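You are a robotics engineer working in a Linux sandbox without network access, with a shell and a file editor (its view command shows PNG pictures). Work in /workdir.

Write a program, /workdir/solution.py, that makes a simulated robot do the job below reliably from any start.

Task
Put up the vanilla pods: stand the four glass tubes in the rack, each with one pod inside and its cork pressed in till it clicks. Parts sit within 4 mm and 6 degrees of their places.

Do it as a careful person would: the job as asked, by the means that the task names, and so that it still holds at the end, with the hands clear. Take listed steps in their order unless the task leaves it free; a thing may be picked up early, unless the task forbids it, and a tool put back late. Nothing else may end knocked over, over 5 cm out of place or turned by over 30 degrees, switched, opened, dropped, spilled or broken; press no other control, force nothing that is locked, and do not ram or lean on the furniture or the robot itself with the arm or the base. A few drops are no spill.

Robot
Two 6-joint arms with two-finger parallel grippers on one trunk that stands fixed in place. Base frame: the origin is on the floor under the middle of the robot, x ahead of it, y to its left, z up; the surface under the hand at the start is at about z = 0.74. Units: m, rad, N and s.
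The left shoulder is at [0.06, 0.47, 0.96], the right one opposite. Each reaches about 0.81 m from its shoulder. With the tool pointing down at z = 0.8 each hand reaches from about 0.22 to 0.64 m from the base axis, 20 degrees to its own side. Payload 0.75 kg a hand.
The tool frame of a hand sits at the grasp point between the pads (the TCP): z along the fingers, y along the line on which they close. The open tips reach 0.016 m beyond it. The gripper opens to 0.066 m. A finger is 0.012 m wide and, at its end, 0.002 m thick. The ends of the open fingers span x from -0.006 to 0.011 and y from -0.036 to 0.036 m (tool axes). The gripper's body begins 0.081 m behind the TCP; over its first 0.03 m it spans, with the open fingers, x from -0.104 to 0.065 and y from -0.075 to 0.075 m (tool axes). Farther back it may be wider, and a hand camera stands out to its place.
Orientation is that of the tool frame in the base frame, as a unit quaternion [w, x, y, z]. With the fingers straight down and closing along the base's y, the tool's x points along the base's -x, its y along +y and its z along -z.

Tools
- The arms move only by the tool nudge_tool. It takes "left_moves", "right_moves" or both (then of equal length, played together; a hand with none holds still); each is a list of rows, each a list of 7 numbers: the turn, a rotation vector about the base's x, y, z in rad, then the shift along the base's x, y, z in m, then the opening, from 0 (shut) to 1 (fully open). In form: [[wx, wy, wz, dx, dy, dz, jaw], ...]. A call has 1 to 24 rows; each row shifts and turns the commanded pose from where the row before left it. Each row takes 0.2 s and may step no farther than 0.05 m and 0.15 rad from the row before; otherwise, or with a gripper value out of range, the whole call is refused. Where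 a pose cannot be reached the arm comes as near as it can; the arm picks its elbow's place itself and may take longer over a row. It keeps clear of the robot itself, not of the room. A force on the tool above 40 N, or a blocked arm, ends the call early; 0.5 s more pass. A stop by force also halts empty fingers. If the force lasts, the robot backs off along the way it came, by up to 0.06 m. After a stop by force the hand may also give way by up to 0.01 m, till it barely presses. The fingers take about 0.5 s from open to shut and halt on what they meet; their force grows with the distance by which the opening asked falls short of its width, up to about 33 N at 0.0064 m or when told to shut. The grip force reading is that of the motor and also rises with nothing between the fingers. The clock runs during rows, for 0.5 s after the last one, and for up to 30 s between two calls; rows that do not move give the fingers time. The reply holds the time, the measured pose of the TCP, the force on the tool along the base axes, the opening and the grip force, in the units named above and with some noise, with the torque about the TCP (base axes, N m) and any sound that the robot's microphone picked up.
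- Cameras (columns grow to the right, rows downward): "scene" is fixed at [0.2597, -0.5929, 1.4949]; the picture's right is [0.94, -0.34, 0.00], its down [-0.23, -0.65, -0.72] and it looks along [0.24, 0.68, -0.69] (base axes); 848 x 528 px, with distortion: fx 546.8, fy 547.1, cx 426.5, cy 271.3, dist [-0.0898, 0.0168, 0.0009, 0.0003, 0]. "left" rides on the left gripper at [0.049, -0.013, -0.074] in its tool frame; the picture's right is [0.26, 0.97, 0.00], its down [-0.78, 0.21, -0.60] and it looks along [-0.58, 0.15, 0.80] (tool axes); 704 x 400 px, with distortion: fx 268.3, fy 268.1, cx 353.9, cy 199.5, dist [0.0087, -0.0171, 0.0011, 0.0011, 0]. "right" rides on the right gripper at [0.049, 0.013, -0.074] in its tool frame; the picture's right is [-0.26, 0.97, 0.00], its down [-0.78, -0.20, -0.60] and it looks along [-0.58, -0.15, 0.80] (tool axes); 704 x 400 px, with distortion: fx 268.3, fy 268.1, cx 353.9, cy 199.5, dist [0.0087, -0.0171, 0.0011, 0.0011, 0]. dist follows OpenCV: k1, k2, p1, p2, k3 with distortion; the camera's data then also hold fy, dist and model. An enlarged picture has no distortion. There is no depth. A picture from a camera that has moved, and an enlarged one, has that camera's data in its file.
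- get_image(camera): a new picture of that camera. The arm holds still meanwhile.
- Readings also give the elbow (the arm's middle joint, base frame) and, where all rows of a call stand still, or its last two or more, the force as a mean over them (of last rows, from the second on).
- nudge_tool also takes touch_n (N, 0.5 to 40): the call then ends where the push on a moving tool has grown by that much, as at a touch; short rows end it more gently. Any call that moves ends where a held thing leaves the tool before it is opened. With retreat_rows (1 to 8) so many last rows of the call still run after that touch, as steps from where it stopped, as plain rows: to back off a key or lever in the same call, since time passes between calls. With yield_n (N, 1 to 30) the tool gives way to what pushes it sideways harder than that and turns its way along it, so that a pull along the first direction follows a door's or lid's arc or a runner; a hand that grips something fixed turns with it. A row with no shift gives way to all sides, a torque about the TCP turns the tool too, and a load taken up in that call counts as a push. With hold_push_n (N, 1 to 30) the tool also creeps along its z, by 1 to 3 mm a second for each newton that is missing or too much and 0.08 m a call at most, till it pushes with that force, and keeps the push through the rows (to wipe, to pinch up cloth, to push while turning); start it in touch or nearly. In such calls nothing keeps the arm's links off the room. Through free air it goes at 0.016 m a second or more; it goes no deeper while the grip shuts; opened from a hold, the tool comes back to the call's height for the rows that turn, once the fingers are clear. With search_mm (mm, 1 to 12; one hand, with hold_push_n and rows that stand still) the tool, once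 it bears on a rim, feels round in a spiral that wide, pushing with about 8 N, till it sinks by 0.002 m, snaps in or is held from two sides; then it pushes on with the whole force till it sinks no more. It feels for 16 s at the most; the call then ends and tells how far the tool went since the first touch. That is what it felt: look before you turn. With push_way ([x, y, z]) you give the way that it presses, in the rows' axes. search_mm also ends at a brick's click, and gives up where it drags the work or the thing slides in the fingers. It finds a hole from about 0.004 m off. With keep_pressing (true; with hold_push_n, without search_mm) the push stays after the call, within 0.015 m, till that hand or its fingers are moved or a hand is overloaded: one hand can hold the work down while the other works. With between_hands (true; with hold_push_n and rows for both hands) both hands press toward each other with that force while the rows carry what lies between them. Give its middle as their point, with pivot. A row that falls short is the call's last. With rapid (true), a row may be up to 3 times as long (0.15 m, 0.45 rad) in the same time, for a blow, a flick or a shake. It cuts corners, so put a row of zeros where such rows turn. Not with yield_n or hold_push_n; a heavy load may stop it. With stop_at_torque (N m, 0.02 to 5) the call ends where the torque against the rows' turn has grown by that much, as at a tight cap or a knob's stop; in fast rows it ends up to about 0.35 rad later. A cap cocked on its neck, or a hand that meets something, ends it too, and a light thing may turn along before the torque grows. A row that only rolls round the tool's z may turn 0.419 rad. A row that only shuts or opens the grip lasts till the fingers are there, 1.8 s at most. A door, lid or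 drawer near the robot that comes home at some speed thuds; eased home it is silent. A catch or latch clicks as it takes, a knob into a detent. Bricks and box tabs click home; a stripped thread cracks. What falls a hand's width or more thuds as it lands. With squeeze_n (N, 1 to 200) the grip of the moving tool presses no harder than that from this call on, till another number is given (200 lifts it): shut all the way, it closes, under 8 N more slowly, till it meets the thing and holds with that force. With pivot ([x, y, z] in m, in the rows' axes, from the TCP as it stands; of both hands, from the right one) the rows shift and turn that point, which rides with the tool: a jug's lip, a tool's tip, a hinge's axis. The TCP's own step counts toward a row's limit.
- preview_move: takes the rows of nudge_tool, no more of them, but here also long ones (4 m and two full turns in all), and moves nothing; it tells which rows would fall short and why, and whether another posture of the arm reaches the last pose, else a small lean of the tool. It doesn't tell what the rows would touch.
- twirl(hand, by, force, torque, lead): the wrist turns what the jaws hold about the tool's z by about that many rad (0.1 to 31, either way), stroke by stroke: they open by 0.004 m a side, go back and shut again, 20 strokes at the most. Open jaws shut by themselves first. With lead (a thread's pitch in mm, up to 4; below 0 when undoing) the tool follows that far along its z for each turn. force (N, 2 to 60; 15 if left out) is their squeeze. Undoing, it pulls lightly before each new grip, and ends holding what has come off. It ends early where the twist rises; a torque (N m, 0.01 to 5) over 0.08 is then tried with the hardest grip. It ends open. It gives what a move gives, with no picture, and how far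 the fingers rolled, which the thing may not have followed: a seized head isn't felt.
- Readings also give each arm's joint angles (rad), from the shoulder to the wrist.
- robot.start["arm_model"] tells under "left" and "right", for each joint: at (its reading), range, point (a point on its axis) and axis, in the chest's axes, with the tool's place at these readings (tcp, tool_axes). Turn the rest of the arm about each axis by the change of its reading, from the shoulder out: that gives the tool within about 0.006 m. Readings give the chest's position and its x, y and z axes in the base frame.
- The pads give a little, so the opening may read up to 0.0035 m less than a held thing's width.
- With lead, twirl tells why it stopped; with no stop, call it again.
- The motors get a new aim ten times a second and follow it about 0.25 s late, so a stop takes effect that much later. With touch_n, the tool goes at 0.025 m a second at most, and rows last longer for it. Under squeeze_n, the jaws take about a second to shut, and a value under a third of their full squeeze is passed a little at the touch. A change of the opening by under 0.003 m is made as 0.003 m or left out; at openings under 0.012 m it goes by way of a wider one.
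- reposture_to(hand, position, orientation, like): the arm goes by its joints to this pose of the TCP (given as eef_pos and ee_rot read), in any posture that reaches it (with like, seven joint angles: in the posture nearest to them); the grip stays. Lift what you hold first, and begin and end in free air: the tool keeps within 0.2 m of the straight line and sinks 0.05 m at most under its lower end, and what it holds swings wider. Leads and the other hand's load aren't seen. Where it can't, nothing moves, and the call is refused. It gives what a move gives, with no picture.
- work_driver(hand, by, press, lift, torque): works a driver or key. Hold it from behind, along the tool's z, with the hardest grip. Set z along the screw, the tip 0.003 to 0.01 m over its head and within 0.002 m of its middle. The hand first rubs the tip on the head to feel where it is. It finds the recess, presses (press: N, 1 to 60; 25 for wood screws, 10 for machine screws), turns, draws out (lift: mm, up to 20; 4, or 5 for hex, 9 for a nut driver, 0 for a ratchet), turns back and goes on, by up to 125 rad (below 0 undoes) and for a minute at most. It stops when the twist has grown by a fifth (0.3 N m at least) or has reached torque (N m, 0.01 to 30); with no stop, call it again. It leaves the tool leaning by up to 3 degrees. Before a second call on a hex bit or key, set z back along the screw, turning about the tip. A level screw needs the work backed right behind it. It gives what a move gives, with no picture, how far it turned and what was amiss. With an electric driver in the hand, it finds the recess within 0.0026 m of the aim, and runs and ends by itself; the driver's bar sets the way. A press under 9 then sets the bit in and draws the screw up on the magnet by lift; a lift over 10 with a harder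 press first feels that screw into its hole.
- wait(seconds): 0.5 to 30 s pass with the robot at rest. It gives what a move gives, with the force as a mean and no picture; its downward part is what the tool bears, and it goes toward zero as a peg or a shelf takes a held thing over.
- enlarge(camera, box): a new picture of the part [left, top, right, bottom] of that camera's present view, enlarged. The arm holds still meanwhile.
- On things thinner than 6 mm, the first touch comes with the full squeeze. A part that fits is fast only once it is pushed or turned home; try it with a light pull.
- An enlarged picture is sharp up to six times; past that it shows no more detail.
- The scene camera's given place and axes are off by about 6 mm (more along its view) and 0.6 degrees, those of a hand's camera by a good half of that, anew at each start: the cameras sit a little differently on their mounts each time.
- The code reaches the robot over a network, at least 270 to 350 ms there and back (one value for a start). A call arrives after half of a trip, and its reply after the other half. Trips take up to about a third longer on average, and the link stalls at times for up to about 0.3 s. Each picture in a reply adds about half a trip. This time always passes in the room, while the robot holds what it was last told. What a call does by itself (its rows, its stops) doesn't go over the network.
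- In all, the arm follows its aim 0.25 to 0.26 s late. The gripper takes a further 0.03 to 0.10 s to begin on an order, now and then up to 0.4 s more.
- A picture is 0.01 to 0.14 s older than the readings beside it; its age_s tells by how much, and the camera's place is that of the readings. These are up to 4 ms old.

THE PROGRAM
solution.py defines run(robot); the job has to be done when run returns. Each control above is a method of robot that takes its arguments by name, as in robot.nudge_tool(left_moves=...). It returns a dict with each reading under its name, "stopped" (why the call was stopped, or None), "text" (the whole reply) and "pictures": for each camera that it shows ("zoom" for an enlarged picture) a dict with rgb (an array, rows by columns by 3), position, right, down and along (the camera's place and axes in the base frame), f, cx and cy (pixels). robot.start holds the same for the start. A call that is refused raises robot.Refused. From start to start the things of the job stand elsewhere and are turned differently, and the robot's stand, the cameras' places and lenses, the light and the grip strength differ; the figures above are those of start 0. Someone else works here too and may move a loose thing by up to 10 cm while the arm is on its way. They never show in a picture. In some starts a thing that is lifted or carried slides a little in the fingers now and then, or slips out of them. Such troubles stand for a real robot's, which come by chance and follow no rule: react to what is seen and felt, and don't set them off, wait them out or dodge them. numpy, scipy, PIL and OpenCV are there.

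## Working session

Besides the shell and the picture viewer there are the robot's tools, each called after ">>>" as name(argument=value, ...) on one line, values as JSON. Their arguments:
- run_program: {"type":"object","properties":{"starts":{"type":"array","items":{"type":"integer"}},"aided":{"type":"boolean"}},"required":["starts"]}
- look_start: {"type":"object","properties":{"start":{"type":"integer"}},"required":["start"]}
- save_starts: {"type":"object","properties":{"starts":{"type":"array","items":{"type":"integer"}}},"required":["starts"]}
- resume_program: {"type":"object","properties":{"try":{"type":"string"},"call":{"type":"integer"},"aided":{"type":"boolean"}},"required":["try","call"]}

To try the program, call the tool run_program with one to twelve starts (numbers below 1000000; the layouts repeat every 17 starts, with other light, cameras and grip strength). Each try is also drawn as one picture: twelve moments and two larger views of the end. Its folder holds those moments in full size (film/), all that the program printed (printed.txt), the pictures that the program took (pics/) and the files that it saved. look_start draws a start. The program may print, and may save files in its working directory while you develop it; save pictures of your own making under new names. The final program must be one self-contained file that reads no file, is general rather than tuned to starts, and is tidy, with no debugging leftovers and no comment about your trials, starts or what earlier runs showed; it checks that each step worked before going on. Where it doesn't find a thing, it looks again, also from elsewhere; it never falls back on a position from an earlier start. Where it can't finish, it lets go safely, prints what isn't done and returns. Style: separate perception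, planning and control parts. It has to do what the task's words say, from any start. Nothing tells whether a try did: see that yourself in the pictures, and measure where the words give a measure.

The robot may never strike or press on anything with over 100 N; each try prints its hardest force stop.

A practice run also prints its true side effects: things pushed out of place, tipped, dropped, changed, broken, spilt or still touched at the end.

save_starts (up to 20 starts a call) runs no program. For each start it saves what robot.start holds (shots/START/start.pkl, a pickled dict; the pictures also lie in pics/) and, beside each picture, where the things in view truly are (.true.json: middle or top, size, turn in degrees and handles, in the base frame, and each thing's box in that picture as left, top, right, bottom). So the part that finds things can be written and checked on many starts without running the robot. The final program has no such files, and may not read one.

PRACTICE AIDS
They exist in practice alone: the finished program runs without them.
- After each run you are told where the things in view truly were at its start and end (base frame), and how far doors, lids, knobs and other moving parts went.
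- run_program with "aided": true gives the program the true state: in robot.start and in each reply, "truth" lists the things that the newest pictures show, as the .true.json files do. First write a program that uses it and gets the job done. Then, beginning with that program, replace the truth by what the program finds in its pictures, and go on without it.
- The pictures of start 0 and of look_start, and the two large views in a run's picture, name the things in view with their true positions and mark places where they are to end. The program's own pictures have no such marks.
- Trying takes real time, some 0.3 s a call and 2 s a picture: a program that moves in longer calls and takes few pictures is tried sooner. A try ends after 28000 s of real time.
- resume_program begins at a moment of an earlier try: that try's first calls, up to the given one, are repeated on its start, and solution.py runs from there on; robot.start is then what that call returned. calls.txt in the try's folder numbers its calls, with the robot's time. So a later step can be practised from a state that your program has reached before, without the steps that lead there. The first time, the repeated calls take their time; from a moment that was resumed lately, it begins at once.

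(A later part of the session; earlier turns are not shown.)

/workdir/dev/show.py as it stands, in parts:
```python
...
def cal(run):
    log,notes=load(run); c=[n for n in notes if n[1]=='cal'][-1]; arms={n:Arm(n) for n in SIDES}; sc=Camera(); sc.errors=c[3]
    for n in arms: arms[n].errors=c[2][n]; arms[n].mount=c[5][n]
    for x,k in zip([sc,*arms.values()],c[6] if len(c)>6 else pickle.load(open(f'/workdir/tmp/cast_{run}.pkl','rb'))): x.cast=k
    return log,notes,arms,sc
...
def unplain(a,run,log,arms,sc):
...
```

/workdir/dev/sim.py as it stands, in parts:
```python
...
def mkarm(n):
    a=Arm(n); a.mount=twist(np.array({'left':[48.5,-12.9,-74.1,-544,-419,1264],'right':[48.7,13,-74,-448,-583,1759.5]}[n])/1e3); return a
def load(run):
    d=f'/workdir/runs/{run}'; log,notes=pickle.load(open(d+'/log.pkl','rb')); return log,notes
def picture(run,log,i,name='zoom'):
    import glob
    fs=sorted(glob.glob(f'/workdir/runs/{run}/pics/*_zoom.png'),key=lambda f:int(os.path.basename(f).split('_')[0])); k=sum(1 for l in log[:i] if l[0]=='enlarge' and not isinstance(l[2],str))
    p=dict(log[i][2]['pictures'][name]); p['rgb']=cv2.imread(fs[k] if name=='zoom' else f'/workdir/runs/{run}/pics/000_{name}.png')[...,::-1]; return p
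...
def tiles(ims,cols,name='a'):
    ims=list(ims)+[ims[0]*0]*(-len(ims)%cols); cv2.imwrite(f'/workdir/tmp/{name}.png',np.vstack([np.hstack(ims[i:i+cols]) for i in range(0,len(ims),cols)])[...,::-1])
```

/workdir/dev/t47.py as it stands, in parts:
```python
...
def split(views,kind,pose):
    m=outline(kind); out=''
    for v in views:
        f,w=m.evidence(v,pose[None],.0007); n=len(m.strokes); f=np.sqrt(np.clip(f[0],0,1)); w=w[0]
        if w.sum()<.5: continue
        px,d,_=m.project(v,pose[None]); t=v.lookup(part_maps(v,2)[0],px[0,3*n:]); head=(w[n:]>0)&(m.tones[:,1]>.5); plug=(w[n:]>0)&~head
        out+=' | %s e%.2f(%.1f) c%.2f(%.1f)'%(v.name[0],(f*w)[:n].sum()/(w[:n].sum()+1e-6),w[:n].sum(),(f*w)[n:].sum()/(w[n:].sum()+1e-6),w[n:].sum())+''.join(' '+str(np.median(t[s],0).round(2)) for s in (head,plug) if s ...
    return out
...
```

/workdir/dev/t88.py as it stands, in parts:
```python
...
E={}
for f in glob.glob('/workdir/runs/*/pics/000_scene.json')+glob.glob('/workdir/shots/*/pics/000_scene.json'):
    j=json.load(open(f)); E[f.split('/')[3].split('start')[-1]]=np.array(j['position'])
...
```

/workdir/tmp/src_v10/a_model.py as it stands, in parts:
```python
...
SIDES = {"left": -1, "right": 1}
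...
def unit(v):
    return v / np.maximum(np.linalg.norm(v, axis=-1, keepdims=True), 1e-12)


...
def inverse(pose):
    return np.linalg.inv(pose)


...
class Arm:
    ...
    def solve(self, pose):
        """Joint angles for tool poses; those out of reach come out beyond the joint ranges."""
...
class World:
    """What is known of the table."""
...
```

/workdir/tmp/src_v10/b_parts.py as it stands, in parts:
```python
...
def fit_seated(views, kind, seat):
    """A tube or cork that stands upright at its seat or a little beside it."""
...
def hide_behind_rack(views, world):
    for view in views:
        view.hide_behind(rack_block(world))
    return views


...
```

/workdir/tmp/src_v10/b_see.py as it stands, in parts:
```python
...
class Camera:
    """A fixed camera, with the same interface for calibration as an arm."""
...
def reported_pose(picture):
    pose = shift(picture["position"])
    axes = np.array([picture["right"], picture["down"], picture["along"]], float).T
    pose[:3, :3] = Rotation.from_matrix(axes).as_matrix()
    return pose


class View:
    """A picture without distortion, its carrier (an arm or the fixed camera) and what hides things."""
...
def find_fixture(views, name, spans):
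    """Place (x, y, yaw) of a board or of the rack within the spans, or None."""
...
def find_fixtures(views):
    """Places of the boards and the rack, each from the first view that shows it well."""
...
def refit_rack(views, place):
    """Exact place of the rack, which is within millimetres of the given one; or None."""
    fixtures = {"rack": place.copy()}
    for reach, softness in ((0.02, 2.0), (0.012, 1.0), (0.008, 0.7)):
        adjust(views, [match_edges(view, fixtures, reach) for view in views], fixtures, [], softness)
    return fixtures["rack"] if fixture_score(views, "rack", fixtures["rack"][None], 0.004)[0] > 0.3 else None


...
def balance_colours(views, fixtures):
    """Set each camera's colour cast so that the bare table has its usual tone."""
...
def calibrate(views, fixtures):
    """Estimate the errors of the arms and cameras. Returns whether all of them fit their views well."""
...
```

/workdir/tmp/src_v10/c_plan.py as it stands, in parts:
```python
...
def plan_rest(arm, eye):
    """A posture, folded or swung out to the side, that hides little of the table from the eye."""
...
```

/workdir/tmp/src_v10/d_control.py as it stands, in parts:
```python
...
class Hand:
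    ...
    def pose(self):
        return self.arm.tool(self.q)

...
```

```bash
cd /workdir; pkill -f memlog.sh; sort -k2 -n tmp/mem.log | tail -3; awk 'NR%20==0' tmp/mem.log | cut -c1-90; ls runs/028_start91 | head; ls runs/028_start91/pics | wc -l; cat dev/show.py; sed -n 1,330p runs/028_start91/calls.txt | awk '{printf "%s | ", $0} NR%8==0 {print ""}' | cut -c1-260
```

```text
19:56:58 1837 2147 7.79 290880 286824 253124 247384 244684 241812 235420 21460 
20:03:00 1844 2140 6.72 300456 288380 270936 268828 261304 219304 187544 22068 
19:57:18 1929 2055 9.29 290880 286828 281296 265416 254652 244112 224604 21460 
19:56:38 1714 2269 6.00 289568 245260 243144 237116 235840 228152 202204 21460 
20:03:21 1730 2254 7.53 270936 268828 261304 227708 225852 219312 187552 21504 
20:10:02 1505 2479 1.68 226612 226140 219364 216984 202092 192208 168848 22756 
20:16:43 1692 2292 1.76 262152 252584 238228 226380 224152 210096 203532 22752 
20:23:25 1590 2393 1.99 259288 226772 219448 218268 214628 212632 177892 22696 
20:30:06 1352 2632 3.12 274080 240756 219476 201796 185264 159680 21616 17372 
20:36:48 831 3153 0.52 224632 183480 159980 20952 17384 17384 17136 17116 
20:43:28 523 3460 0.12 217396 16884 16072 14484 4260 4232 3920 3644 
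20:50:09 582 3402 0.47 296260 16892 16072 14484 4260 4232 3920 3644 
20:56:50 508 3476 0.20 181192 16900 16072 14484 4260 4232 3888 3644 
21:03:31 519 3465 0.50 219804 16908 16072 14484 4260 4232 3888 3644 
21:10:11 515 3469 0.19 181204 16916 16072 14484 4260 4232 3928 3644 
calls.txt
film
film.png
pics
printed.txt
solution.py
800
from sim import *
def cal(run):
    log,notes=load(run); c=[n for n in notes if n[1]=='cal'][-1]; arms={n:Arm(n) for n in SIDES}; sc=Camera(); sc.errors=c[3]
    for n in arms: arms[n].errors=c[2][n]; arms[n].mount=c[5][n]
    for x,k in zip([sc,*arms.values()],c[6] if len(c)>6 else pickle.load(open(f'/workdir/tmp/cast_{run}.pkl','rb'))): x.cast=k
    return log,notes,arms,sc
def draw(v,kind,T,half=None,n=260,O=None,c=None):
    o=outline(kind); im,M=crop(v,T[:3,3] if c is None else c,half or LENGTH[kind]/2+.015,n); px,d,s=o.project(v,T[None]); px=(px[0]-M[:,2])/M[0,0]; k=3*len(o.strokes); s=np.c_[np.repeat(s[:,:k//3],3,1),s[:,k//3:]]>.05
    for j,(p,q) in enumerate(zip(px,s[0])):
        if q and np.abs(p).max()<5000: cv2.circle(im,tuple(np.rint(p*8).astype(int)),7,(255,0,0) if j<k else (0,0,255),-1,cv2.LINE_AA,3)
    return im
if __name__=='__main__':
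    run=sys.argv[1]; log,notes,arms,sc=cal(run); C=commands(log); a,b=int(sys.argv[2]),int(sys.argv[3])
    for i in range(a,min(b,len(log))):
        name,kw,r=log[i]
        if name=='nudge_tool' and not isinstance(r,str):
            h='left' if 'left_moves' in kw else 'right'; q=j6(r,h); T=arms[h].tool(q)
            extra=[l for l in r['text'].split('\n') if not l.startswith(('t:','left','right','chest'))]
            print(i,'%.0f'%r['t'],h[0],len(kw[h+'_moves']),(T[:3,3]*1e3).round(1),'lag',((C[i][h]-q)*1e3).round().astype(int),'F',np.round(r[h+'_ft_force']).astype(int),'w%.1f'%(r[h+'_gripper_width']*1e3),' '.join(extra)[:90])
        else: print(i,name,kw.get('camera',''))
        for n in notes:
            if n[0]==i and n[1]=='job': print('   >',n[2],n[3])
            if n[0]==i and n[1]=='settle': print('   settle',n[2],(n[4]*1e3).round(1),(n[5]*1e3).round(1),np.degrees(n[6]).round(1))
def unplain(a,run,log,arms,sc):
    if isinstance(a,tuple) and a[0]=='view':
        v=getview(run,log,a[1],arms,sc)
        if len(a)>2: v.pose=a[2].copy()
        return v
    if isinstance(a,tuple) and a[0]=='part': return Part(a[1],a[2].copy(),a[3])
    if isinstance(a,tuple) and a[0]=='world': return World({k:v.copy() for k,v in a[1].items()},[Part(p[1],p[2].copy(),p[3]) for p in a[2]],[set(s) for s in a[3]],list(a[4]) if isinstance(a[4],list) else [])
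    if isinstance(a,list): return [unplain(b,run,log,arms,sc) for b in a]
    return a
def cases(run,name,kind=None,calls=None):
    log,notes,arms,sc=cal(run); G=[n[2] for n in notes if n[1]=='G']
    for n in notes:
        if n[1]=='see' and n[2]==name and (calls is None or n[0] in calls) and (kind is None or kind in [x[1] if isinstance(x,tuple) else x for x in n[3] if isinstance(x,(tuple,str))]):
            yield n[0],unplain(n[3],run,log,arms,sc),unplain(n[4],run,log,arms,sc)
RUNS=('016_start0','016_start3','016_start11','016_start12')
1 1.1 s reposture_to | 2 5.4 s nudge_tool | 3 6.5 s reposture_to | 4 11.6 s nudge_tool | 5 11.9 s enlarge | 6 12.6 s enlarge | 7 13.1 s enlarge | 8 13.8 s enlarge | 
9 18.4 s nudge_tool | 10 22.6 s nudge_tool | 11 23.0 s enlarge | 12 27.9 s nudge_tool | 13 28.2 s enlarge | 14 31.3 s nudge_tool | 15 31.7 s enlarge | 16 36.5 s nudge_tool | 
17 40.8 s nudge_tool | 18 41.2 s enlarge | 19 44.6 s nudge_tool | 20 45.0 s enlarge | 21 50.3 s nudge_tool | 22 50.6 s enlarge | 23 55.6 s nudge_tool | 24 56.0 s enlarge | 
25 60.4 s nudge_tool | 26 64.5 s nudge_tool | 27 64.8 s enlarge | 28 68.5 s nudge_tool | 29 68.8 s enlarge | 30 71.9 s nudge_tool | 31 72.3 s enlarge | 32 78.1 s nudge_tool | 
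33 83.4 s nudge_tool | 34 86.9 s nudge_tool | 35 87.2 s enlarge | 36 91.6 s nudge_tool | 37 95.7 s nudge_tool | 38 96.0 s enlarge | 39 100.1 s nudge_tool | 40 100.5 s enlarge | 
41 104.2 s nudge_tool | 42 104.5 s enlarge | 43 107.7 s nudge_tool | 44 108.0 s enlarge | 45 111.7 s nudge_tool | 46 112.2 s enlarge | 47 116.8 s nudge_tool | 48 121.0 s nudge_tool | 
49 125.3 s nudge_tool | 50 125.6 s enlarge | 51 129.9 s nudge_tool | 52 130.2 s enlarge | 53 134.7 s nudge_tool | 54 138.5 s nudge_tool | 55 138.9 s enlarge | 56 142.8 s nudge_tool | 
57 143.2 s enlarge | 58 148.5 s nudge_tool | 59 157.7 s nudge_tool | 60 158.1 s enlarge | 61 159.1 s enlarge | 62 159.7 s enlarge | 63 160.2 s enlarge | 64 160.8 s enlarge | 
65 161.4 s enlarge | 66 162.0 s enlarge | 67 162.5 s enlarge | 68 196.5 s nudge_tool | 69 200.2 s nudge_tool | 70 200.6 s enlarge | 71 201.2 s enlarge | 72 203.6 s nudge_tool | 
73 205.3 s nudge_tool | 74 207.6 s nudge_tool | 75 209.2 s nudge_tool | 76 211.1 s nudge_tool | 77 213.5 s nudge_tool | 78 215.9 s nudge_tool | 79 218.6 s nudge_tool | 80 220.9 s nudge_tool | 
81 223.2 s nudge_tool | 82 225.5 s nudge_tool | 83 227.8 s nudge_tool | 84 230.1 s nudge_tool | 85 232.2 s nudge_tool | 86 234.3 s nudge_tool | 87 236.6 s nudge_tool | 88 238.9 s nudge_tool | 
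89 240.2 s nudge_tool | 90 241.9 s nudge_tool | 91 244.4 s nudge_tool | 92 248.0 s nudge_tool | 93 251.5 s nudge_tool | 94 251.8 s enlarge | 95 252.8 s enlarge | 96 253.4 s enlarge | 
97 253.9 s enlarge | 98 254.5 s enlarge | 99 255.1 s enlarge | 100 255.7 s enlarge | 101 256.2 s enlarge | 102 289.1 s nudge_tool | 103 289.5 s enlarge | 104 290.1 s enlarge | 
105 294.3 s nudge_tool | 106 295.9 s nudge_tool | 107 298.3 s nudge_tool | 108 300.0 s nudge_tool | 109 301.7 s nudge_tool | 110 303.4 s nudge_tool | 111 306.2 s nudge_tool | 112 308.7 s nudge_tool | 
113 316.1 s nudge_tool | 114 321.2 s nudge_tool | 115 325.1 s nudge_tool | 116 326.7 s nudge_tool | 117 328.4 s nudge_tool | 118 330.1 s nudge_tool | 119 330.4 s enlarge | 120 334.6 s nudge_tool | 
121 338.5 s nudge_tool | 122 338.9 s enlarge | 123 343.4 s nudge_tool | 124 347.2 s nudge_tool | 125 347.6 s enlarge | 126 351.1 s nudge_tool | 127 351.5 s enlarge | 128 355.8 s nudge_tool | 
129 359.4 s nudge_tool | 130 359.8 s enlarge | 131 365.1 s nudge_tool | 132 369.8 s nudge_tool | 133 374.4 s nudge_tool | 134 374.8 s enlarge | 135 378.9 s nudge_tool | 136 379.2 s enlarge | 
137 379.9 s enlarge | 138 386.1 s nudge_tool | 139 390.4 s nudge_tool | 140 394.4 s nudge_tool | 141 398.3 s nudge_tool | 142 398.7 s enlarge | 143 399.7 s enlarge | 144 400.3 s enlarge | 
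145 400.9 s enlarge | 146 401.4 s enlarge | 147 402.0 s enlarge | 148 402.5 s enlarge | 149 403.0 s enlarge | 150 408.5 s nudge_tool | 151 412.4 s nudge_tool | 152 412.7 s enlarge | 
153 417.1 s nudge_tool | 154 421.0 s nudge_tool | 155 421.4 s enlarge | 156 425.8 s nudge_tool | 157 429.7 s nudge_tool | 158 463.7 s nudge_tool | 159 467.8 s nudge_tool | 160 470.3 s nudge_tool | 
161 472.0 s nudge_tool | 162 473.9 s nudge_tool | 163 475.4 s nudge_tool | 164 477.7 s nudge_tool | 165 480.0 s nudge_tool | 166 484.2 s nudge_tool | 167 488.2 s nudge_tool | 168 488.6 s enlarge | 
169 489.6 s enlarge | 170 490.2 s enlarge | 171 490.8 s enlarge | 172 491.3 s enlarge | 173 491.8 s enlarge | 174 492.4 s enlarge | 175 493.0 s enlarge | 176 498.1 s nudge_tool | 
177 502.0 s nudge_tool | 178 502.3 s enlarge | 179 506.6 s nudge_tool | 180 510.6 s nudge_tool | 181 511.0 s enlarge | 182 515.3 s nudge_tool | 183 519.1 s nudge_tool | 184 552.6 s nudge_tool | 
185 556.1 s nudge_tool | 186 556.4 s enlarge | 187 557.0 s enlarge | 188 561.0 s nudge_tool | 189 562.6 s nudge_tool | 190 564.3 s nudge_tool | 191 566.6 s nudge_tool | 192 568.2 s nudge_tool | 
193 569.9 s nudge_tool | 194 571.6 s nudge_tool | 195 574.0 s nudge_tool | 196 576.5 s nudge_tool | 197 583.6 s nudge_tool | 198 587.9 s nudge_tool | 199 592.1 s nudge_tool | 200 593.8 s nudge_tool | 
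201 594.1 s enlarge | 202 599.3 s nudge_tool | 203 603.8 s nudge_tool | 204 608.1 s nudge_tool | 205 608.5 s enlarge | 206 609.0 s enlarge | 207 613.4 s nudge_tool | 208 615.0 s nudge_tool | 
209 616.7 s nudge_tool | 210 618.4 s nudge_tool | 211 621.0 s nudge_tool | 212 623.3 s nudge_tool | 213 624.7 s nudge_tool | 214 627.0 s nudge_tool | 215 629.1 s nudge_tool | 216 629.5 s enlarge | 
217 630.1 s enlarge | 218 635.1 s nudge_tool | 219 639.3 s nudge_tool | 220 644.2 s nudge_tool | 221 649.1 s nudge_tool | 222 649.4 s enlarge | 223 650.5 s enlarge | 224 651.1 s enlarge | 
225 651.7 s enlarge | 226 652.3 s enlarge | 227 652.9 s enlarge | 228 653.5 s enlarge | 229 654.0 s enlarge | 230 660.2 s nudge_tool | 231 664.2 s nudge_tool | 232 664.6 s enlarge | 
233 669.3 s nudge_tool | 234 673.4 s nudge_tool | 235 673.8 s enlarge | 236 678.0 s nudge_tool | 237 681.9 s nudge_tool | 238 716.6 s nudge_tool | 239 721.1 s nudge_tool | 240 721.5 s enlarge | 
241 722.1 s enlarge | 242 725.8 s nudge_tool | 243 727.5 s nudge_tool | 244 730.0 s nudge_tool | 245 732.9 s nudge_tool | 246 735.5 s nudge_tool | 247 742.5 s nudge_tool | 248 747.6 s nudge_tool | 
249 752.3 s nudge_tool | 250 757.0 s nudge_tool | 251 758.6 s nudge_tool | 252 760.3 s nudge_tool | 253 760.7 s enlarge | 254 765.0 s nudge_tool | 255 769.0 s nudge_tool | 256 769.3 s enlarge | 
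257 770.0 s enlarge | 258 774.3 s nudge_tool | 259 776.1 s nudge_tool | 260 777.8 s nudge_tool | 261 779.5 s nudge_tool | 262 781.2 s nudge_tool | 263 782.9 s nudge_tool | 264 784.6 s nudge_tool | 
265 786.3 s nudge_tool | 266 787.9 s nudge_tool | 267 790.6 s nudge_tool | 268 793.1 s nudge_tool | 269 794.6 s nudge_tool | 270 796.8 s nudge_tool | 271 798.9 s nudge_tool | 272 799.2 s enlarge | 
273 799.8 s enlarge | 274 807.0 s nudge_tool | 275 811.7 s nudge_tool | 276 816.1 s nudge_tool | 277 816.5 s enlarge | 278 817.1 s enlarge | 279 821.6 s nudge_tool | 280 823.2 s nudge_tool | 
281 825.5 s nudge_tool | 282 828.3 s nudge_tool | 283 830.9 s nudge_tool | 284 834.9 s nudge_tool | 285 840.6 s nudge_tool | 286 845.2 s nudge_tool | 287 850.0 s nudge_tool | 288 851.9 s nudge_tool | 
289 853.6 s nudge_tool | 290 855.3 s nudge_tool | 291 857.0 s nudge_tool | 292 858.8 s nudge_tool | 293 859.2 s enlarge | 294 863.4 s nudge_tool | 295 867.3 s nudge_tool | 296 867.6 s enlarge | 
297 872.1 s nudge_tool | 298 876.0 s nudge_tool | 299 876.4 s enlarge | 300 879.7 s nudge_tool | 301 880.1 s enlarge | 302 884.7 s nudge_tool | 303 885.0 s enlarge | 304 889.9 s nudge_tool | 
305 894.2 s nudge_tool | 306 894.5 s enlarge | 307 898.4 s nudge_tool | 308 901.7 s nudge_tool | 309 902.1 s enlarge | 310 902.8 s enlarge | 311 907.1 s nudge_tool | 312 911.1 s nudge_tool | 
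313 915.4 s nudge_tool | 314 919.7 s nudge_tool | 315 920.1 s enlarge | 316 921.1 s enlarge | 317 921.7 s enlarge | 318 922.3 s enlarge | 319 922.9 s enlarge | 320 923.4 s enlarge | 
321 924.0 s enlarge | 322 924.5 s enlarge | 323 929.9 s nudge_tool | 324 933.7 s nudge_tool | 325 934.1 s enlarge | 326 938.4 s nudge_tool | 327 942.3 s nudge_tool | 328 942.6 s enlarge | 
329 946.9 s nudge_tool | 330 950.7 s nudge_tool | 
```

View /workdir/runs/028_start91/film.png

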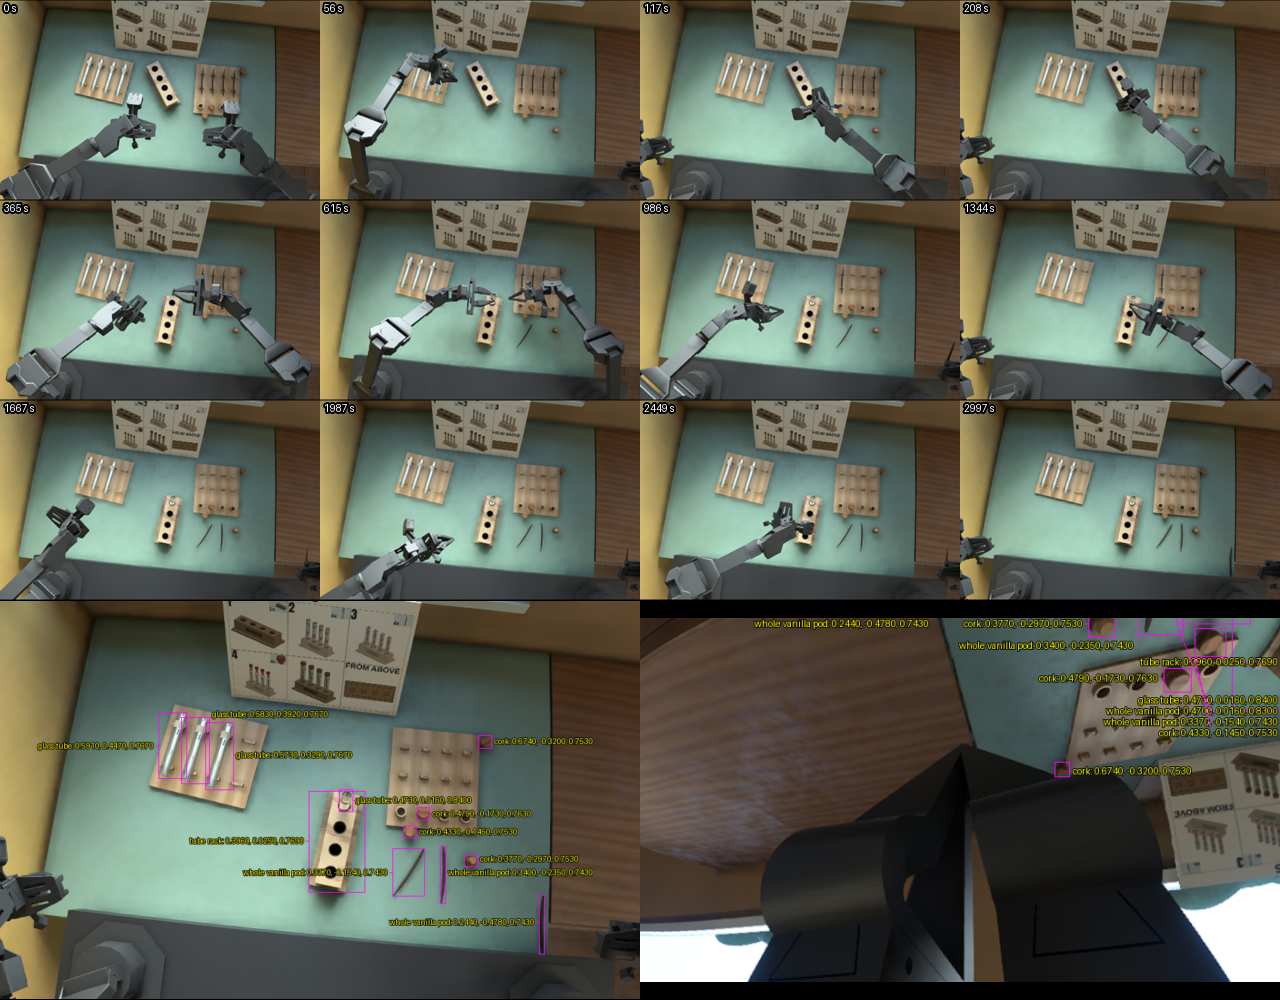

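```bash
cd /workdir && cat dev/sim.py; ls runs/028_start91/pics | sed -n '1,16p' | tr '\n' ' '; echo; cat runs/028_start91/pics/000_left.json; echo; ls runs/028_start91/pics/*.json | sed -n 30p | xargs cat; echo; ls runs/028_start91/pics/*.png | sed 's/.*\///; s/_zoom.png//' | tr '\n' ' ' | cut -c1-900; ls runs/028_start91/film
```

```text
import sys,time,os
sys.path.insert(0,'/workdir/dev')
import truth as TR, pickle
for f in ('a_model','b_see','b_parts','c_plan','d_control','e_job'):
    if os.path.exists(f'/workdir/src/{f}.py'): exec(compile(open(f'/workdir/src/{f}.py').read(),f,'exec'))
np.set_printoptions(precision=4,suppress=True,linewidth=170)
KN={'glass tube':'tube','whole vanilla pod':'pod','cork':'cork'}
def tparts(T):
    out=[]
    for t in T:
        if t['name'] in KN and not any(np.linalg.norm(p.pose[:3,3]-t['centre'])<.003 and p.kind==KN[t['name']] for p in out): out.append(Part(KN[t['name']],axis_pose(t['centre'],TR.axis(t))))
    return out
def tworld(st):
    B=TR.boards(st); w=World({'tube board':B['tube'],'pod board':B['pod'],'rack':B['rack']}); w.loose=tparts(TR.things(st)); return w
def desc(T): 
    z=T[:3,2]; return 'lean %3.0f head %4.0f xup %4.1f ytilt %3.0f'%(np.degrees(np.arccos(-z[2])),np.degrees(np.arctan2(z[1],z[0])),T[2,0],np.degrees(np.arcsin(T[2,1])))
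def mkarm(n):
    a=Arm(n); a.mount=twist(np.array({'left':[48.5,-12.9,-74.1,-544,-419,1264],'right':[48.7,13,-74,-448,-583,1759.5]}[n])/1e3); return a
def load(run):
    d=f'/workdir/runs/{run}'; log,notes=pickle.load(open(d+'/log.pkl','rb')); return log,notes
def picture(run,log,i,name='zoom'):
    import glob
    fs=sorted(glob.glob(f'/workdir/runs/{run}/pics/*_zoom.png'),key=lambda f:int(os.path.basename(f).split('_')[0])); k=sum(1 for l in log[:i] if l[0]=='enlarge' and not isinstance(l[2],str))
    p=dict(log[i][2]['pictures'][name]); p['rgb']=cv2.imread(fs[k] if name=='zoom' else f'/workdir/runs/{run}/pics/000_{name}.png')[...,::-1]; return p
def j6(r,h): return np.delete(np.array(r[h+'_joint angles']),2)
def getview(run,log,i,arms,scene):
    r=reading(log,i); c=log[i][1]['camera']; bl=[(arms[h],j6(r,h),r[h+'_gripper_width']) for h in SIDES]
    v=View(picture(run,log,i),scene if c=='scene' else arms[c],None if c=='scene' else j6(r,c),bl); v.name=c; v.call=i; v.truth=log[i][2].get('truth'); return v
def sheet(ims,cols,w,name='a'):
    h=int(w*.6); ims=[cv2.resize(np.ascontiguousarray(i[...,::-1]),(w,h),interpolation=cv2.INTER_AREA) for i in ims]; ims+=[ims[0]*0]*(-len(ims)%cols)
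    cv2.imwrite(f'/workdir/tmp/{name}.png',np.vstack([np.hstack(ims[i:i+cols]) for i in range(0,len(ims),cols)]))

def reading(log,i):
    while isinstance(log[i][2],str) or 'left_joint angles' not in log[i][2]: i-=1
    return log[i][2]
def commands(log):
    C={}; out=[]
    for name,kw,r in log:
        if name=='reposture_to' and not isinstance(r,str):
            T=shift(kw['position']); T[:3,:3]=TR.quatR(np.array(kw['orientation'])); C[kw['hand']]=T
        if name=='nudge_tool' and not isinstance(r,str):
            for h in SIDES:
                for row in kw.get(h+'_moves',[]):
                    T=C[h].copy(); T[:3,:3]=Rotation.from_rotvec(row[:3]).as_matrix()@T[:3,:3]; T[:3,3]+=row[3:6]; C[h]=T
        out.append({h:Arm(h).solve(T) for h,T in C.items()})
    return out
def calibrated(run,cal=None):
    log,notes=load(run); arms={n:mkarm(n) for n in SIDES}; sc=Camera()
    ae,sc.errors,F=pickle.load(open(f'/workdir/tmp/cal_{cal or run}.pkl','rb'))
    for n in arms: arms[n].errors=ae[n]
    st=int(run.split('start')[1]); w=tworld(st)
    A=np.array([w.fixtures[n][:2] for n in F]); B=np.array([F[n][:2] for n in F]); a=A-A.mean(0); b=B-B.mean(0)
    yaw=np.arctan2((a[:,0]*b[:,1]-a[:,1]*b[:,0]).sum(),(a*b).sum()); G=flat_pose(*B.mean(0),yaw)@flat_pose(*-A.mean(0),0)
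    for p in w.loose: p.pose=G@p.pose
    w.fixtures=F; w.G=G
    return log,arms,sc,w
def crop(v,c,half,n=140,img=None):
    uv,d=v.project(np.array([c])); k=half*v.focal/d[0]/(n/2); M=np.array([[k,0,uv[0,0]-k*n/2],[0,k,uv[0,1]-k*n/2]])
    return cv2.warpAffine(v.rgb if img is None else img,M,(n,n),flags=cv2.INTER_CUBIC|cv2.WARP_INVERSE_MAP),M
def tiles(ims,cols,name='a'):
    ims=list(ims)+[ims[0]*0]*(-len(ims)%cols); cv2.imwrite(f'/workdir/tmp/{name}.png',np.vstack([np.hstack(ims[i:i+cols]) for i in range(0,len(ims),cols)])[...,::-1])
000_left.json 000_left.png 000_right.json 000_right.png 000_scene.json 000_scene.png 007_zoom.json 007_zoom.png 008_zoom.json 008_zoom.png 009_zoom.json 009_zoom.png 010_zoom.json 010_zoom.png 014_zoom.json 014_zoom.png 
{"position": [0.2749, 0.1307, 1.0793], "right": [-0.2508, 0.968, 0.0112], "down": [0.7826, 0.1959, 0.5909], "along": [0.5698, 0.1569, -0.8067], "f": 268.3, "cx": 353.9, "cy": 199.5, "fy": 268.1, "dist": [0.0087, -0.0171, 0.0011, 0.0011, 0], "model": "radial", "age_s": 0.115}
{"position": [0.2788, 0.0406, 1.8623], "right": [0.0823, -0.9966, 0.0], "down": [-0.9809, -0.081, -0.1767], "along": [0.1761, 0.0145, -0.9843], "f": 1992.3, "cx": 1057.1, "cy": 465.5, "age_s": 0.093}
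000_left.png 000_right.png 000_scene.png 007 008 009 010 014 017 019 023 026 029 032 036 038 041 047 051 054 056 059 061 067 069 073 076 080 081 082 083 084 085 086 087 091 092 119 120 121 122 123 124 125 126 129 130 147 150 154 156 159 164 166 167 173 174 175 176 177 178 179 180 184 187 202 203 204 205 206 207 208 209 212 215 222 223 238 242 243 254 255 261 262 263 264 265 266 267 268 271 274 280 281 294 297 298 314 315 319 320 336 339 342 344 346 350 353 354 359 360 361 362 363 364 365 366 370 373 383 386 389 391 393 395 399 400 405 406 407 408 409 410 411 412 415 418 429 432 435 437 439 441 444 446 451 452 453 454 455 456 457 458 461 464 475 478 481 483 485 487 490 491 497 498 499 500 501 502 503 504 507 510 523 524 525 526 527 528 529 530 533 536 539 542 545 549 550 565 569 572 574 576 579 582 583 588 589 590 591 592 593 594 595 598 601 611 614 617 619 621 625 628 629 634 635 636 637
00_0s.png
01_56s.png
02_117s.png
03_208s.png
04_365s.png
05_615s.png
06_986s.png
07_1344s.png
08_1667s.png
09_1987s.png
10_2449s.png
11_2997s.png
```

```bash
cd /workdir && cat > dev/bare.py <<'E'
from sim import *
import glob,json
class Bare:
    def __init__(s,run):
        d=f'/workdir/runs/{run}'; s.d=d
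        calls=[int(l.split()[0]) for l in open(d+'/calls.txt') if 'enlarge' in l]
        fs=sorted(glob.glob(d+'/pics/*_zoom.png'),key=lambda f:int(os.path.basename(f).split('_')[0]))
        s.files=dict(zip(calls,fs)); s.arms={n:mkarm(n) for n in SIDES}; s.sc=Camera()
        s.eye=np.array(json.load(open(d+'/pics/000_scene.json'))['position'])
        s.rests={n:plan_rest(a,s.eye) for n,a in s.arms.items()}
        c=f'/workdir/tmp/bare_{run}.pkl'
        if not os.path.exists(c):
            ks=calls[:24]; views=[s.view(k,'left' if i<14 else 'right') for i,k in enumerate(ks)]
            F=find_fixtures(views); print(calibrate(views,F)); balance_colours(views,F)
            pickle.dump((s.arms,s.sc,F),open(c,'wb'))
        s.arms,s.sc,s.F=pickle.load(open(c,'rb'))
    def pic(s,k):
        p=json.load(open(s.files[k][:-3]+'json')); p['rgb']=cv2.imread(s.files[k])[...,::-1]; return p
    def view(s,k,hand=None):
        p=s.pic(k); bl={n:(s.arms[n],s.rests[n],0.0) for n in SIDES}
        if np.linalg.norm(p['position']-s.eye)<1e-3: v=View(p,s.sc,None,list(bl.values())); v.name='scene'
        else:
            q=mkarm(hand).solve(reported_pose(p)@inverse(s.arms[hand].mount)); bl[hand]=(s.arms[hand],q,0.0)
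            v=View(p,s.arms[hand],q,list(bl.values())); v.name=hand
        v.call=k; return v
E
cat > dev/t100.py <<'E'
from bare import *
B=Bare('028_start91'); print(B.F,B.sc.errors,B.sc.cast)
ks=[119,122,125,127,130,134,136,137,143,152,155,169,178,181,201,205]
ims=[]
for k in ks:
    im=np.ascontiguousarray(B.pic(k)['rgb']); im=cv2.resize(im,(480,288),interpolation=cv2.INTER_AREA); cv2.putText(im,str(k),(5,22),0,.8,(255,255,0),2); ims.append(im)
tiles(ims,4)
E
cd dev && time python t100.py
```

```text
True
{'tube board': array([ 0.5851,  0.3542, -0.1568]), 'pod board': array([ 0.5686, -0.2068, -0.012 ]), 'rack': array([0.5666, 0.0637, 0.5417])} [ 0.0019  0.0008 -0.0049  0.0037 -0.0058 -0.0002] [ 0.     -0.0219 -0.0681]
real	0m9.662s
user	0m10.594s
sys	0m0.566s
```

View /workdir/tmp/a.png

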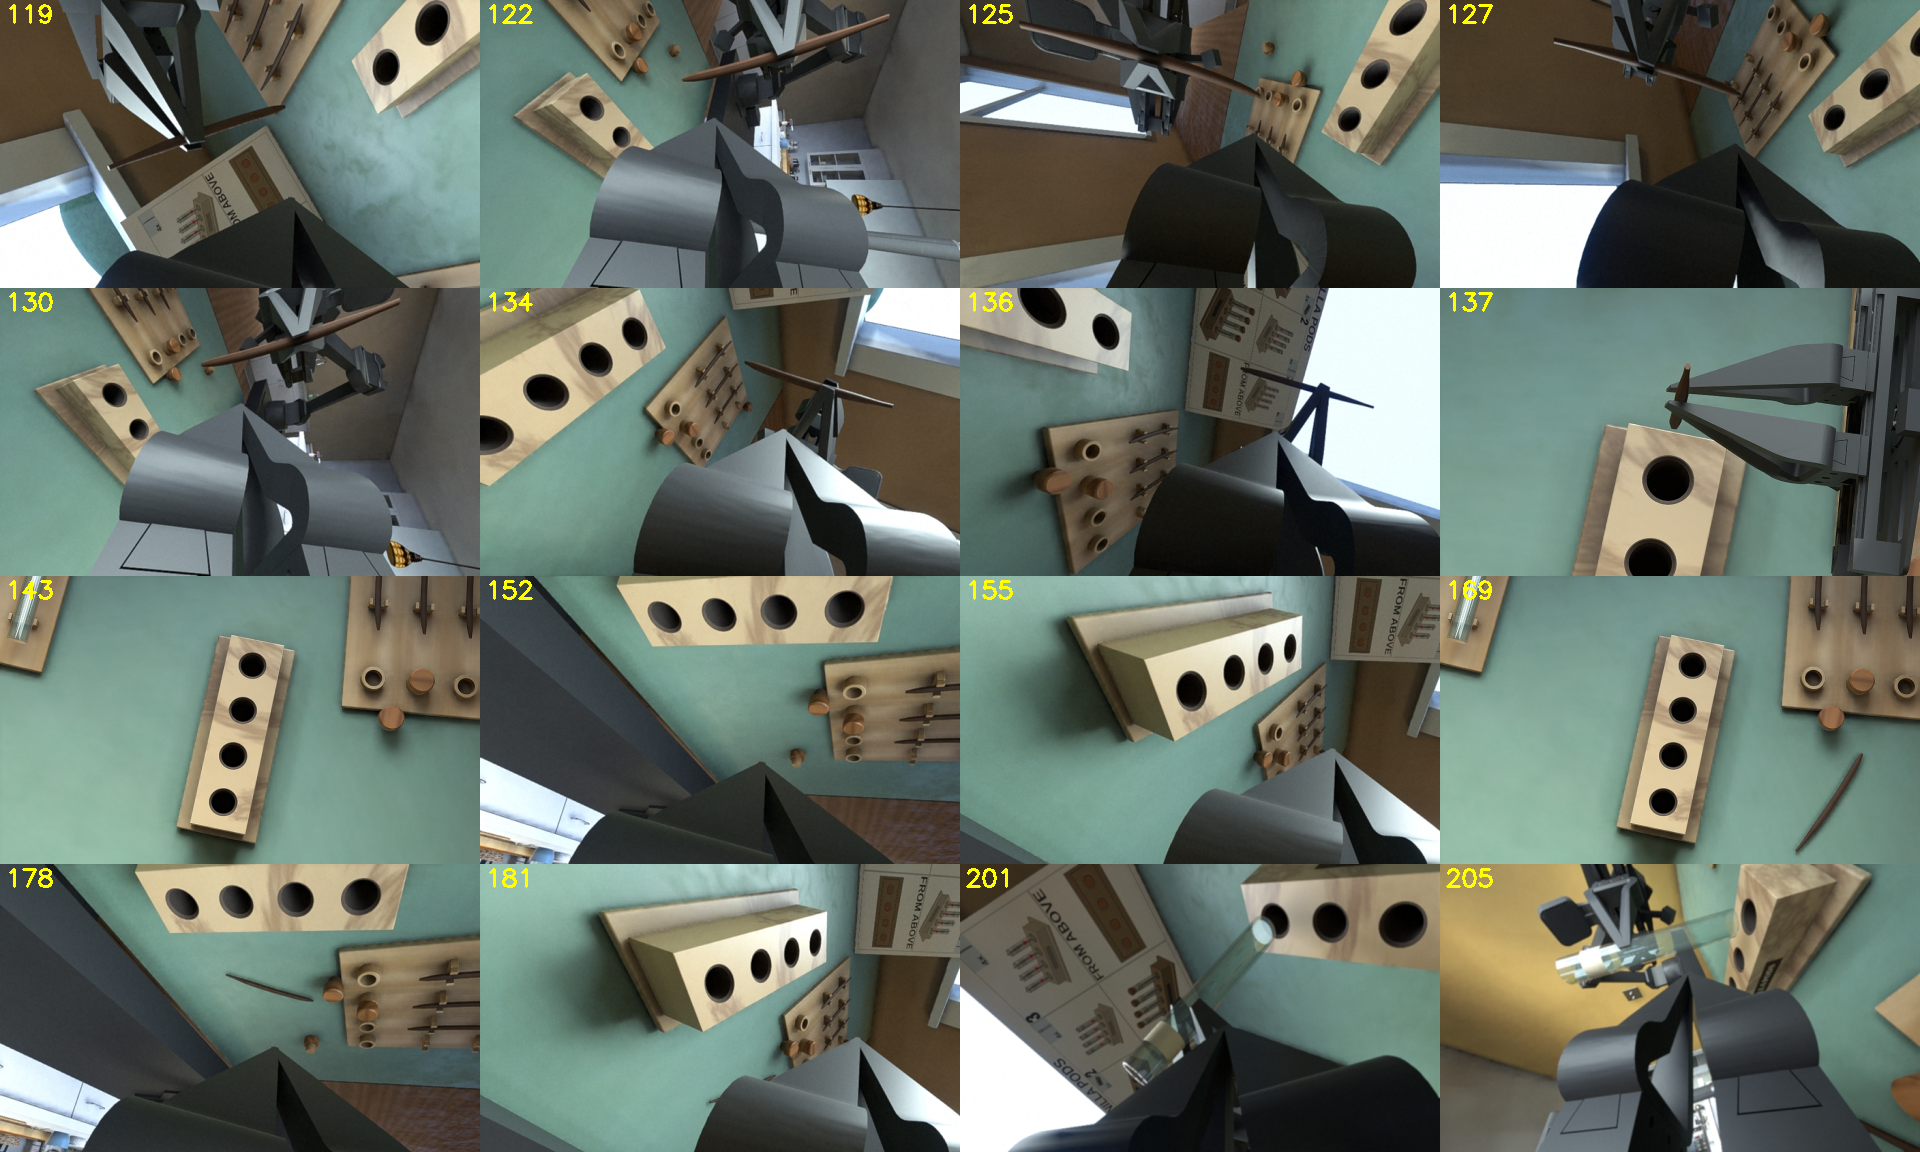

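```bash
cd /workdir/dev && cat > t101.py <<'E'
from bare import *
B=Bare('028_start91')
def steep(v,seat): return unit(v.pose[:3,3]-seat[:3,3])[2]
def test(ks,hand='left'):
    views=[B.view(k,hand) for k in ks]; w=World(dict(B.F)); w.fixtures['rack']=np.array([0.396,0.02,-0.13])
    w.fixtures['rack']=find_fixture(views[:1],'rack',np.column_stack([w.fixtures['rack']-[.03,.03,.2],w.fixtures['rack']+[.03,.03,.2]]))
    w.fixtures['rack']=refit_rack(views[:1],w.fixtures['rack']); hide_behind_rack(views,w)
    print(ks,[v.name[0] for v in views])
    for h in range(4):
        seat=w.seat('tube',h); side=[v for v in views if v.name!='scene']
        print('  ',h,'all %.2f'%fit_seated(views,'tube',seat).score,'scene %.2f (%.2f)'%(fit_seated([v for v in views if v.name=='scene'],'tube',seat).score,steep(views[0],seat)),
          'side %.2f'%fit_seated(side,'tube',seat).score if side else '',['%.2f (%.2f)'%(fit_seated([v],'tube',seat).score,steep(v,seat)) for v in side])
test(range(95,102)); test([*range(143,150),152,155]); test([*range(169,176),178,181]); test([*range(223,230),232,235]); test([*range(316,323),325,328])
E
time python t101.py; ls /workdir/runs | grep -E "^02[4-7]" | tr '\n' ' '
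```

```text
range(95, 102) ['s', 's', 's', 's', 's', 's', 's']
   0 all 0.43 scene 0.43 (1.00)  []
   1 all 0.41 scene 0.41 (1.00)  []
   2 all 0.29 scene 0.29 (0.99)  []
   3 all 0.26 scene 0.26 (0.98)  []
[143, 144, 145, 146, 147, 148, 149, 152, 155] ['s', 's', 's', 's', 's', 's', 's', 'l', 'l']
   0 all 0.07 scene 0.45 (1.00) side 0.01 ['0.00 (0.59)', '0.02 (0.63)']
   1 all 0.08 scene 0.43 (1.00) side 0.01 ['0.00 (0.64)', '0.02 (0.54)']
   2 all 0.08 scene 0.29 (0.99) side 0.00 ['0.00 (0.67)', '0.00 (0.46)']
   3 all 0.04 scene 0.27 (0.98) side 0.02 ['0.02 (0.69)', '0.02 (0.40)']
[169, 170, 171, 172, 173, 174, 175, 178, 181] ['s', 's', 's', 's', 's', 's', 's', 'l', 'l']
   0 all 0.07 scene 0.45 (1.00) side 0.01 ['0.00 (0.59)', '0.02 (0.64)']
   1 all 0.07 scene 0.41 (1.00) side 0.01 ['0.00 (0.64)', '0.03 (0.55)']
   2 all 0.08 scene 0.30 (0.99) side 0.01 ['0.01 (0.68)', '0.00 (0.47)']
   3 all 0.09 scene 0.12 (0.98) side 0.03 ['0.02 (0.69)', '0.02 (0.41)']
[223, 224, 225, 226, 227, 228, 229, 232, 235] ['s', 's', 's', 's', 's', 's', 's', 'l', 'l']
   0 all 0.07 scene 0.44 (1.00) side 0.01 ['0.00 (0.44)', '0.02 (0.63)']
   1 all 0.10 scene 0.42 (1.00) side 0.02 ['0.00 (0.48)', '0.03 (0.54)']
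   2 all 0.09 scene 0.31 (0.99) side 0.00 ['0.00 (0.51)', '0.01 (0.46)']
   3 all 0.40 scene 0.41 (0.98) side 0.40 ['0.52 (0.53)', '0.39 (0.40)']
[316, 317, 318, 319, 320, 321, 322, 325, 328] ['s', 's', 's', 's', 's', 's', 's', 'l', 'l']
   0 all 0.08 scene 0.44 (1.00) side 0.01 ['0.00 (0.60)', '0.02 (0.62)']
   1 all 0.07 scene 0.42 (1.00) side 0.01 ['0.00 (0.65)', '0.03 (0.53)']
   2 all 0.09 scene 0.31 (0.99) side 0.01 ['0.00 (0.68)', '0.01 (0.46)']
   3 all 0.38 scene 0.41 (0.98) side 0.35 ['0.47 (0.70)', '0.35 (0.40)']
024_start69 024_start71 024_start72 024_start73 024_start74 024_start75 024_start77 025_start72 025_start74 025_start76 025_start78 025_start79 025_start80 025_start81 026_start80 026_start82 026_start83 026_start84 026_start85 026_start86 026_start87 026_start88 027_start82 027_start85 027_start86 
real	0m8.172s
user	0m7.627s
sys	0m0.699s
```

```bash
cd /workdir/dev && cat > t102.py <<'E'
from show import *
import sys
rows=[]
for run in sys.argv[2:]:
    log,notes,arms,sc=cal(run); seen={}
    for n in notes:
        if n[1]=='see' and n[2]=='find_contents':
            key=n[0]
            if key not in seen: seen={key:unplain(n[3][0],run,log,arms,sc)}; new=True
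            else: new=False
            views=seen[key]; w=unplain(n[3][1],run,log,arms,sc); h=n[3][2]
            if new: hide_behind_rack(views,w)
            seat=w.seat('tube',h); st=[unit(v.pose[:3,3]-seat[:3,3])[2] for v in views]
            side=[v for v,s in zip(views,st) if s<0.9]
            rows.append(dict(run=run,call=key,h=h,known='tube' in w.filled[h],got='tube' in n[4],all=fit_seated(views,'tube',seat).score,side=fit_seated(side,'tube',seat).score if side else None,
                 names=''.join(v.name[0] for v in views),st=np.round(st,2),nside=len(side)))
    print(run,len(rows),flush=True); pickle.dump(rows,open(f'/workdir/tmp/t102_{sys.argv[1]}.pkl','wb'))
E
(timeout 280 python t102.py a 027_start82 027_start85 026_start83 026_start87 025_start72 025_start76 025_start79 > ../tmp/a.log 2>&1 &); time timeout 280 python t102.py b 027_start86 026_start80 026_start84 026_start88 025_start74 025_start78 025_start81; sleep 3; cat ../tmp/a.log
```

```text
027_start86 40
026_start80 80
026_start84 124
026_start88 168
025_start74 212
025_start78 252
025_start81 288
027_start82 44
027_start85 84
026_start83 120
026_start87 164
025_start72 204
025_start76 244
real	1m57.772s
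user	1m51.616s
sys	0m3.832s
```

```bash
cd /workdir/dev && cat > t103.py <<'E'
import pickle,numpy as np
R=sum((pickle.load(open(f'/workdir/tmp/t102_{k}.pkl','rb')) for k in 'ab'),[])
for got in (False,True):
  for kindv in ('scene only','put_in','survey'):
    X=[r for r in R if r['got']==got and {'scene only':set(r['names'])=={'s'},'put_in':len(r['names'])<=2 and set(r['names'])!={'s'},'survey':len(r['names'])>2 and set(r['names'])!={'s'}}[kindv]]
    if not X: continue
    print(got,kindv,len(X),'all',np.round(np.percentile([r['all'] for r in X],[0,2,10,50,90,100]),2),'side',[r['side'] is None for r in X].count(True),np.round(np.percentile([r['side'] for r in X if r['side'] is not None] or [0],[0,2,10,50,90,100]),2))
for r in R:
    if r['got'] and (r['side'] is None or r['side']<0.2): print(r)
print({r['run']:float(r['st'][0]) for r in R})
print([(r['run'],r['call'],round(r['all'],2),float(r['st'][0])) for r in R if not r['got'] and r['all']>.05])
E
python t103.py; python - <<'E'
import json,glob,numpy as np
E=[]
for f in glob.glob('/workdir/runs/02[2-8]_*/pics/000_scene.json'):
    p=np.array(json.load(open(f))['position']); w=p-[.39,.03,.84]; E.append((round(w[2]/np.linalg.norm(w),3),f.split('/')[3]))
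print(sorted(E)[::-1])
E
```

```text
False scene only 120 all [0.   0.   0.   0.   0.02 0.1 ] side 0 [0.   0.   0.   0.   0.02 0.1 ]
False survey 3 all [0. 0. 0. 0. 0. 0.] side 0 [0. 0. 0. 0. 0. 0.]
True put_in 168 all [0.22 0.35 0.4  0.51 0.58 0.62] side 0 [0.22 0.35 0.4  0.51 0.58 0.62]
True survey 285 all [0.35 0.37 0.43 0.51 0.58 0.67] side 0 [0.35 0.37 0.43 0.51 0.58 0.67]
{'027_start82': 0.66, '027_start85': 0.81, '026_start83': 0.86, '026_start87': 0.7, '025_start72': 0.6, '025_start76': 0.8, '025_start79': 0.76, '027_start86': 0.81, '026_start80': 0.74, '026_start84': 0.74, '026_start88': 0.81, '025_start74': 0.74, '025_start78': 0.62, '025_start81': 0.73}
[('027_start82', 70, 0.06, 0.6), ('025_start72', 71, 0.08, 0.54), ('026_start84', 70, 0.09, 0.76), ('026_start84', 70, 0.1, 0.73), ('026_start88', 69, 0.05, 0.79), ('026_start88', 69, 0.07, 0.77), ('025_start78', 70, 0.06, 0.61)]
[(np.float64(0.994), '028_start91'), (np.float64(0.87), '026_start83'), (np.float64(0.864), '024_start77'), (np.float64(0.859), '022_start68'), (np.float64(0.848), '022_start56'), (np.float64(0.835), '023_start57'), (np.float64(0.835), '022_start57'), (np.float64(0.83), '027_start85'), (np.float64(0.83), '026_start85'), (np.float64(0.827), '023_start35'), (np.float64(0.823), '024_start73'), (np.float64(0.819), '027_start86'), (np.float64(0.819), '026_start86'), (np.float64(0.818), '024_start71'), (np.float64(0.814), '026_start88'), (np.float64(0.813), '024_start75'), (np.float64(0.802), '025_start76'), (np.float64(0.801), '022_start60'), (np.float64(0.795), '028_start90'), (np.float64(0.795), '022_start54'), (np.float64(0.792), '028_start95'), (np.float64(0.768), '024_start69'), (np.float64(0.759), '025_start79'), (np.float64(0.748), '025_start74'), (np.float64(0.748), '024_start74'),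 (np.float64(0.745), '028_start89'), (np.float64(0.743), '023_start65'), (np.float64(0.743), '022_start65'), (np.float64(0.739), '025_start81'), (np.float64(0.733), '026_start84'), (np.float64(0.733), '026_start80'), (np.float64(0.733), '025_start80'), (np.float64(0.716), '023_start42'), (np.float64(0.716), '023_start38'), (np.float64(0.703), '027_start82'), (np.float64(0.703), '026_start82'), (np.float64(0.7), '026_start87'), (np.float64(0.674), '028_start94'), (np.float64(0.648), '022_start66'), (np.float64(0.631), '025_start78'), (np.float64(0.606), '028_start93'), (np.float64(0.606), '025_start72'), (np.float64(0.606), '024_start72'), (np.float64(0.602), '028_start92')]
```

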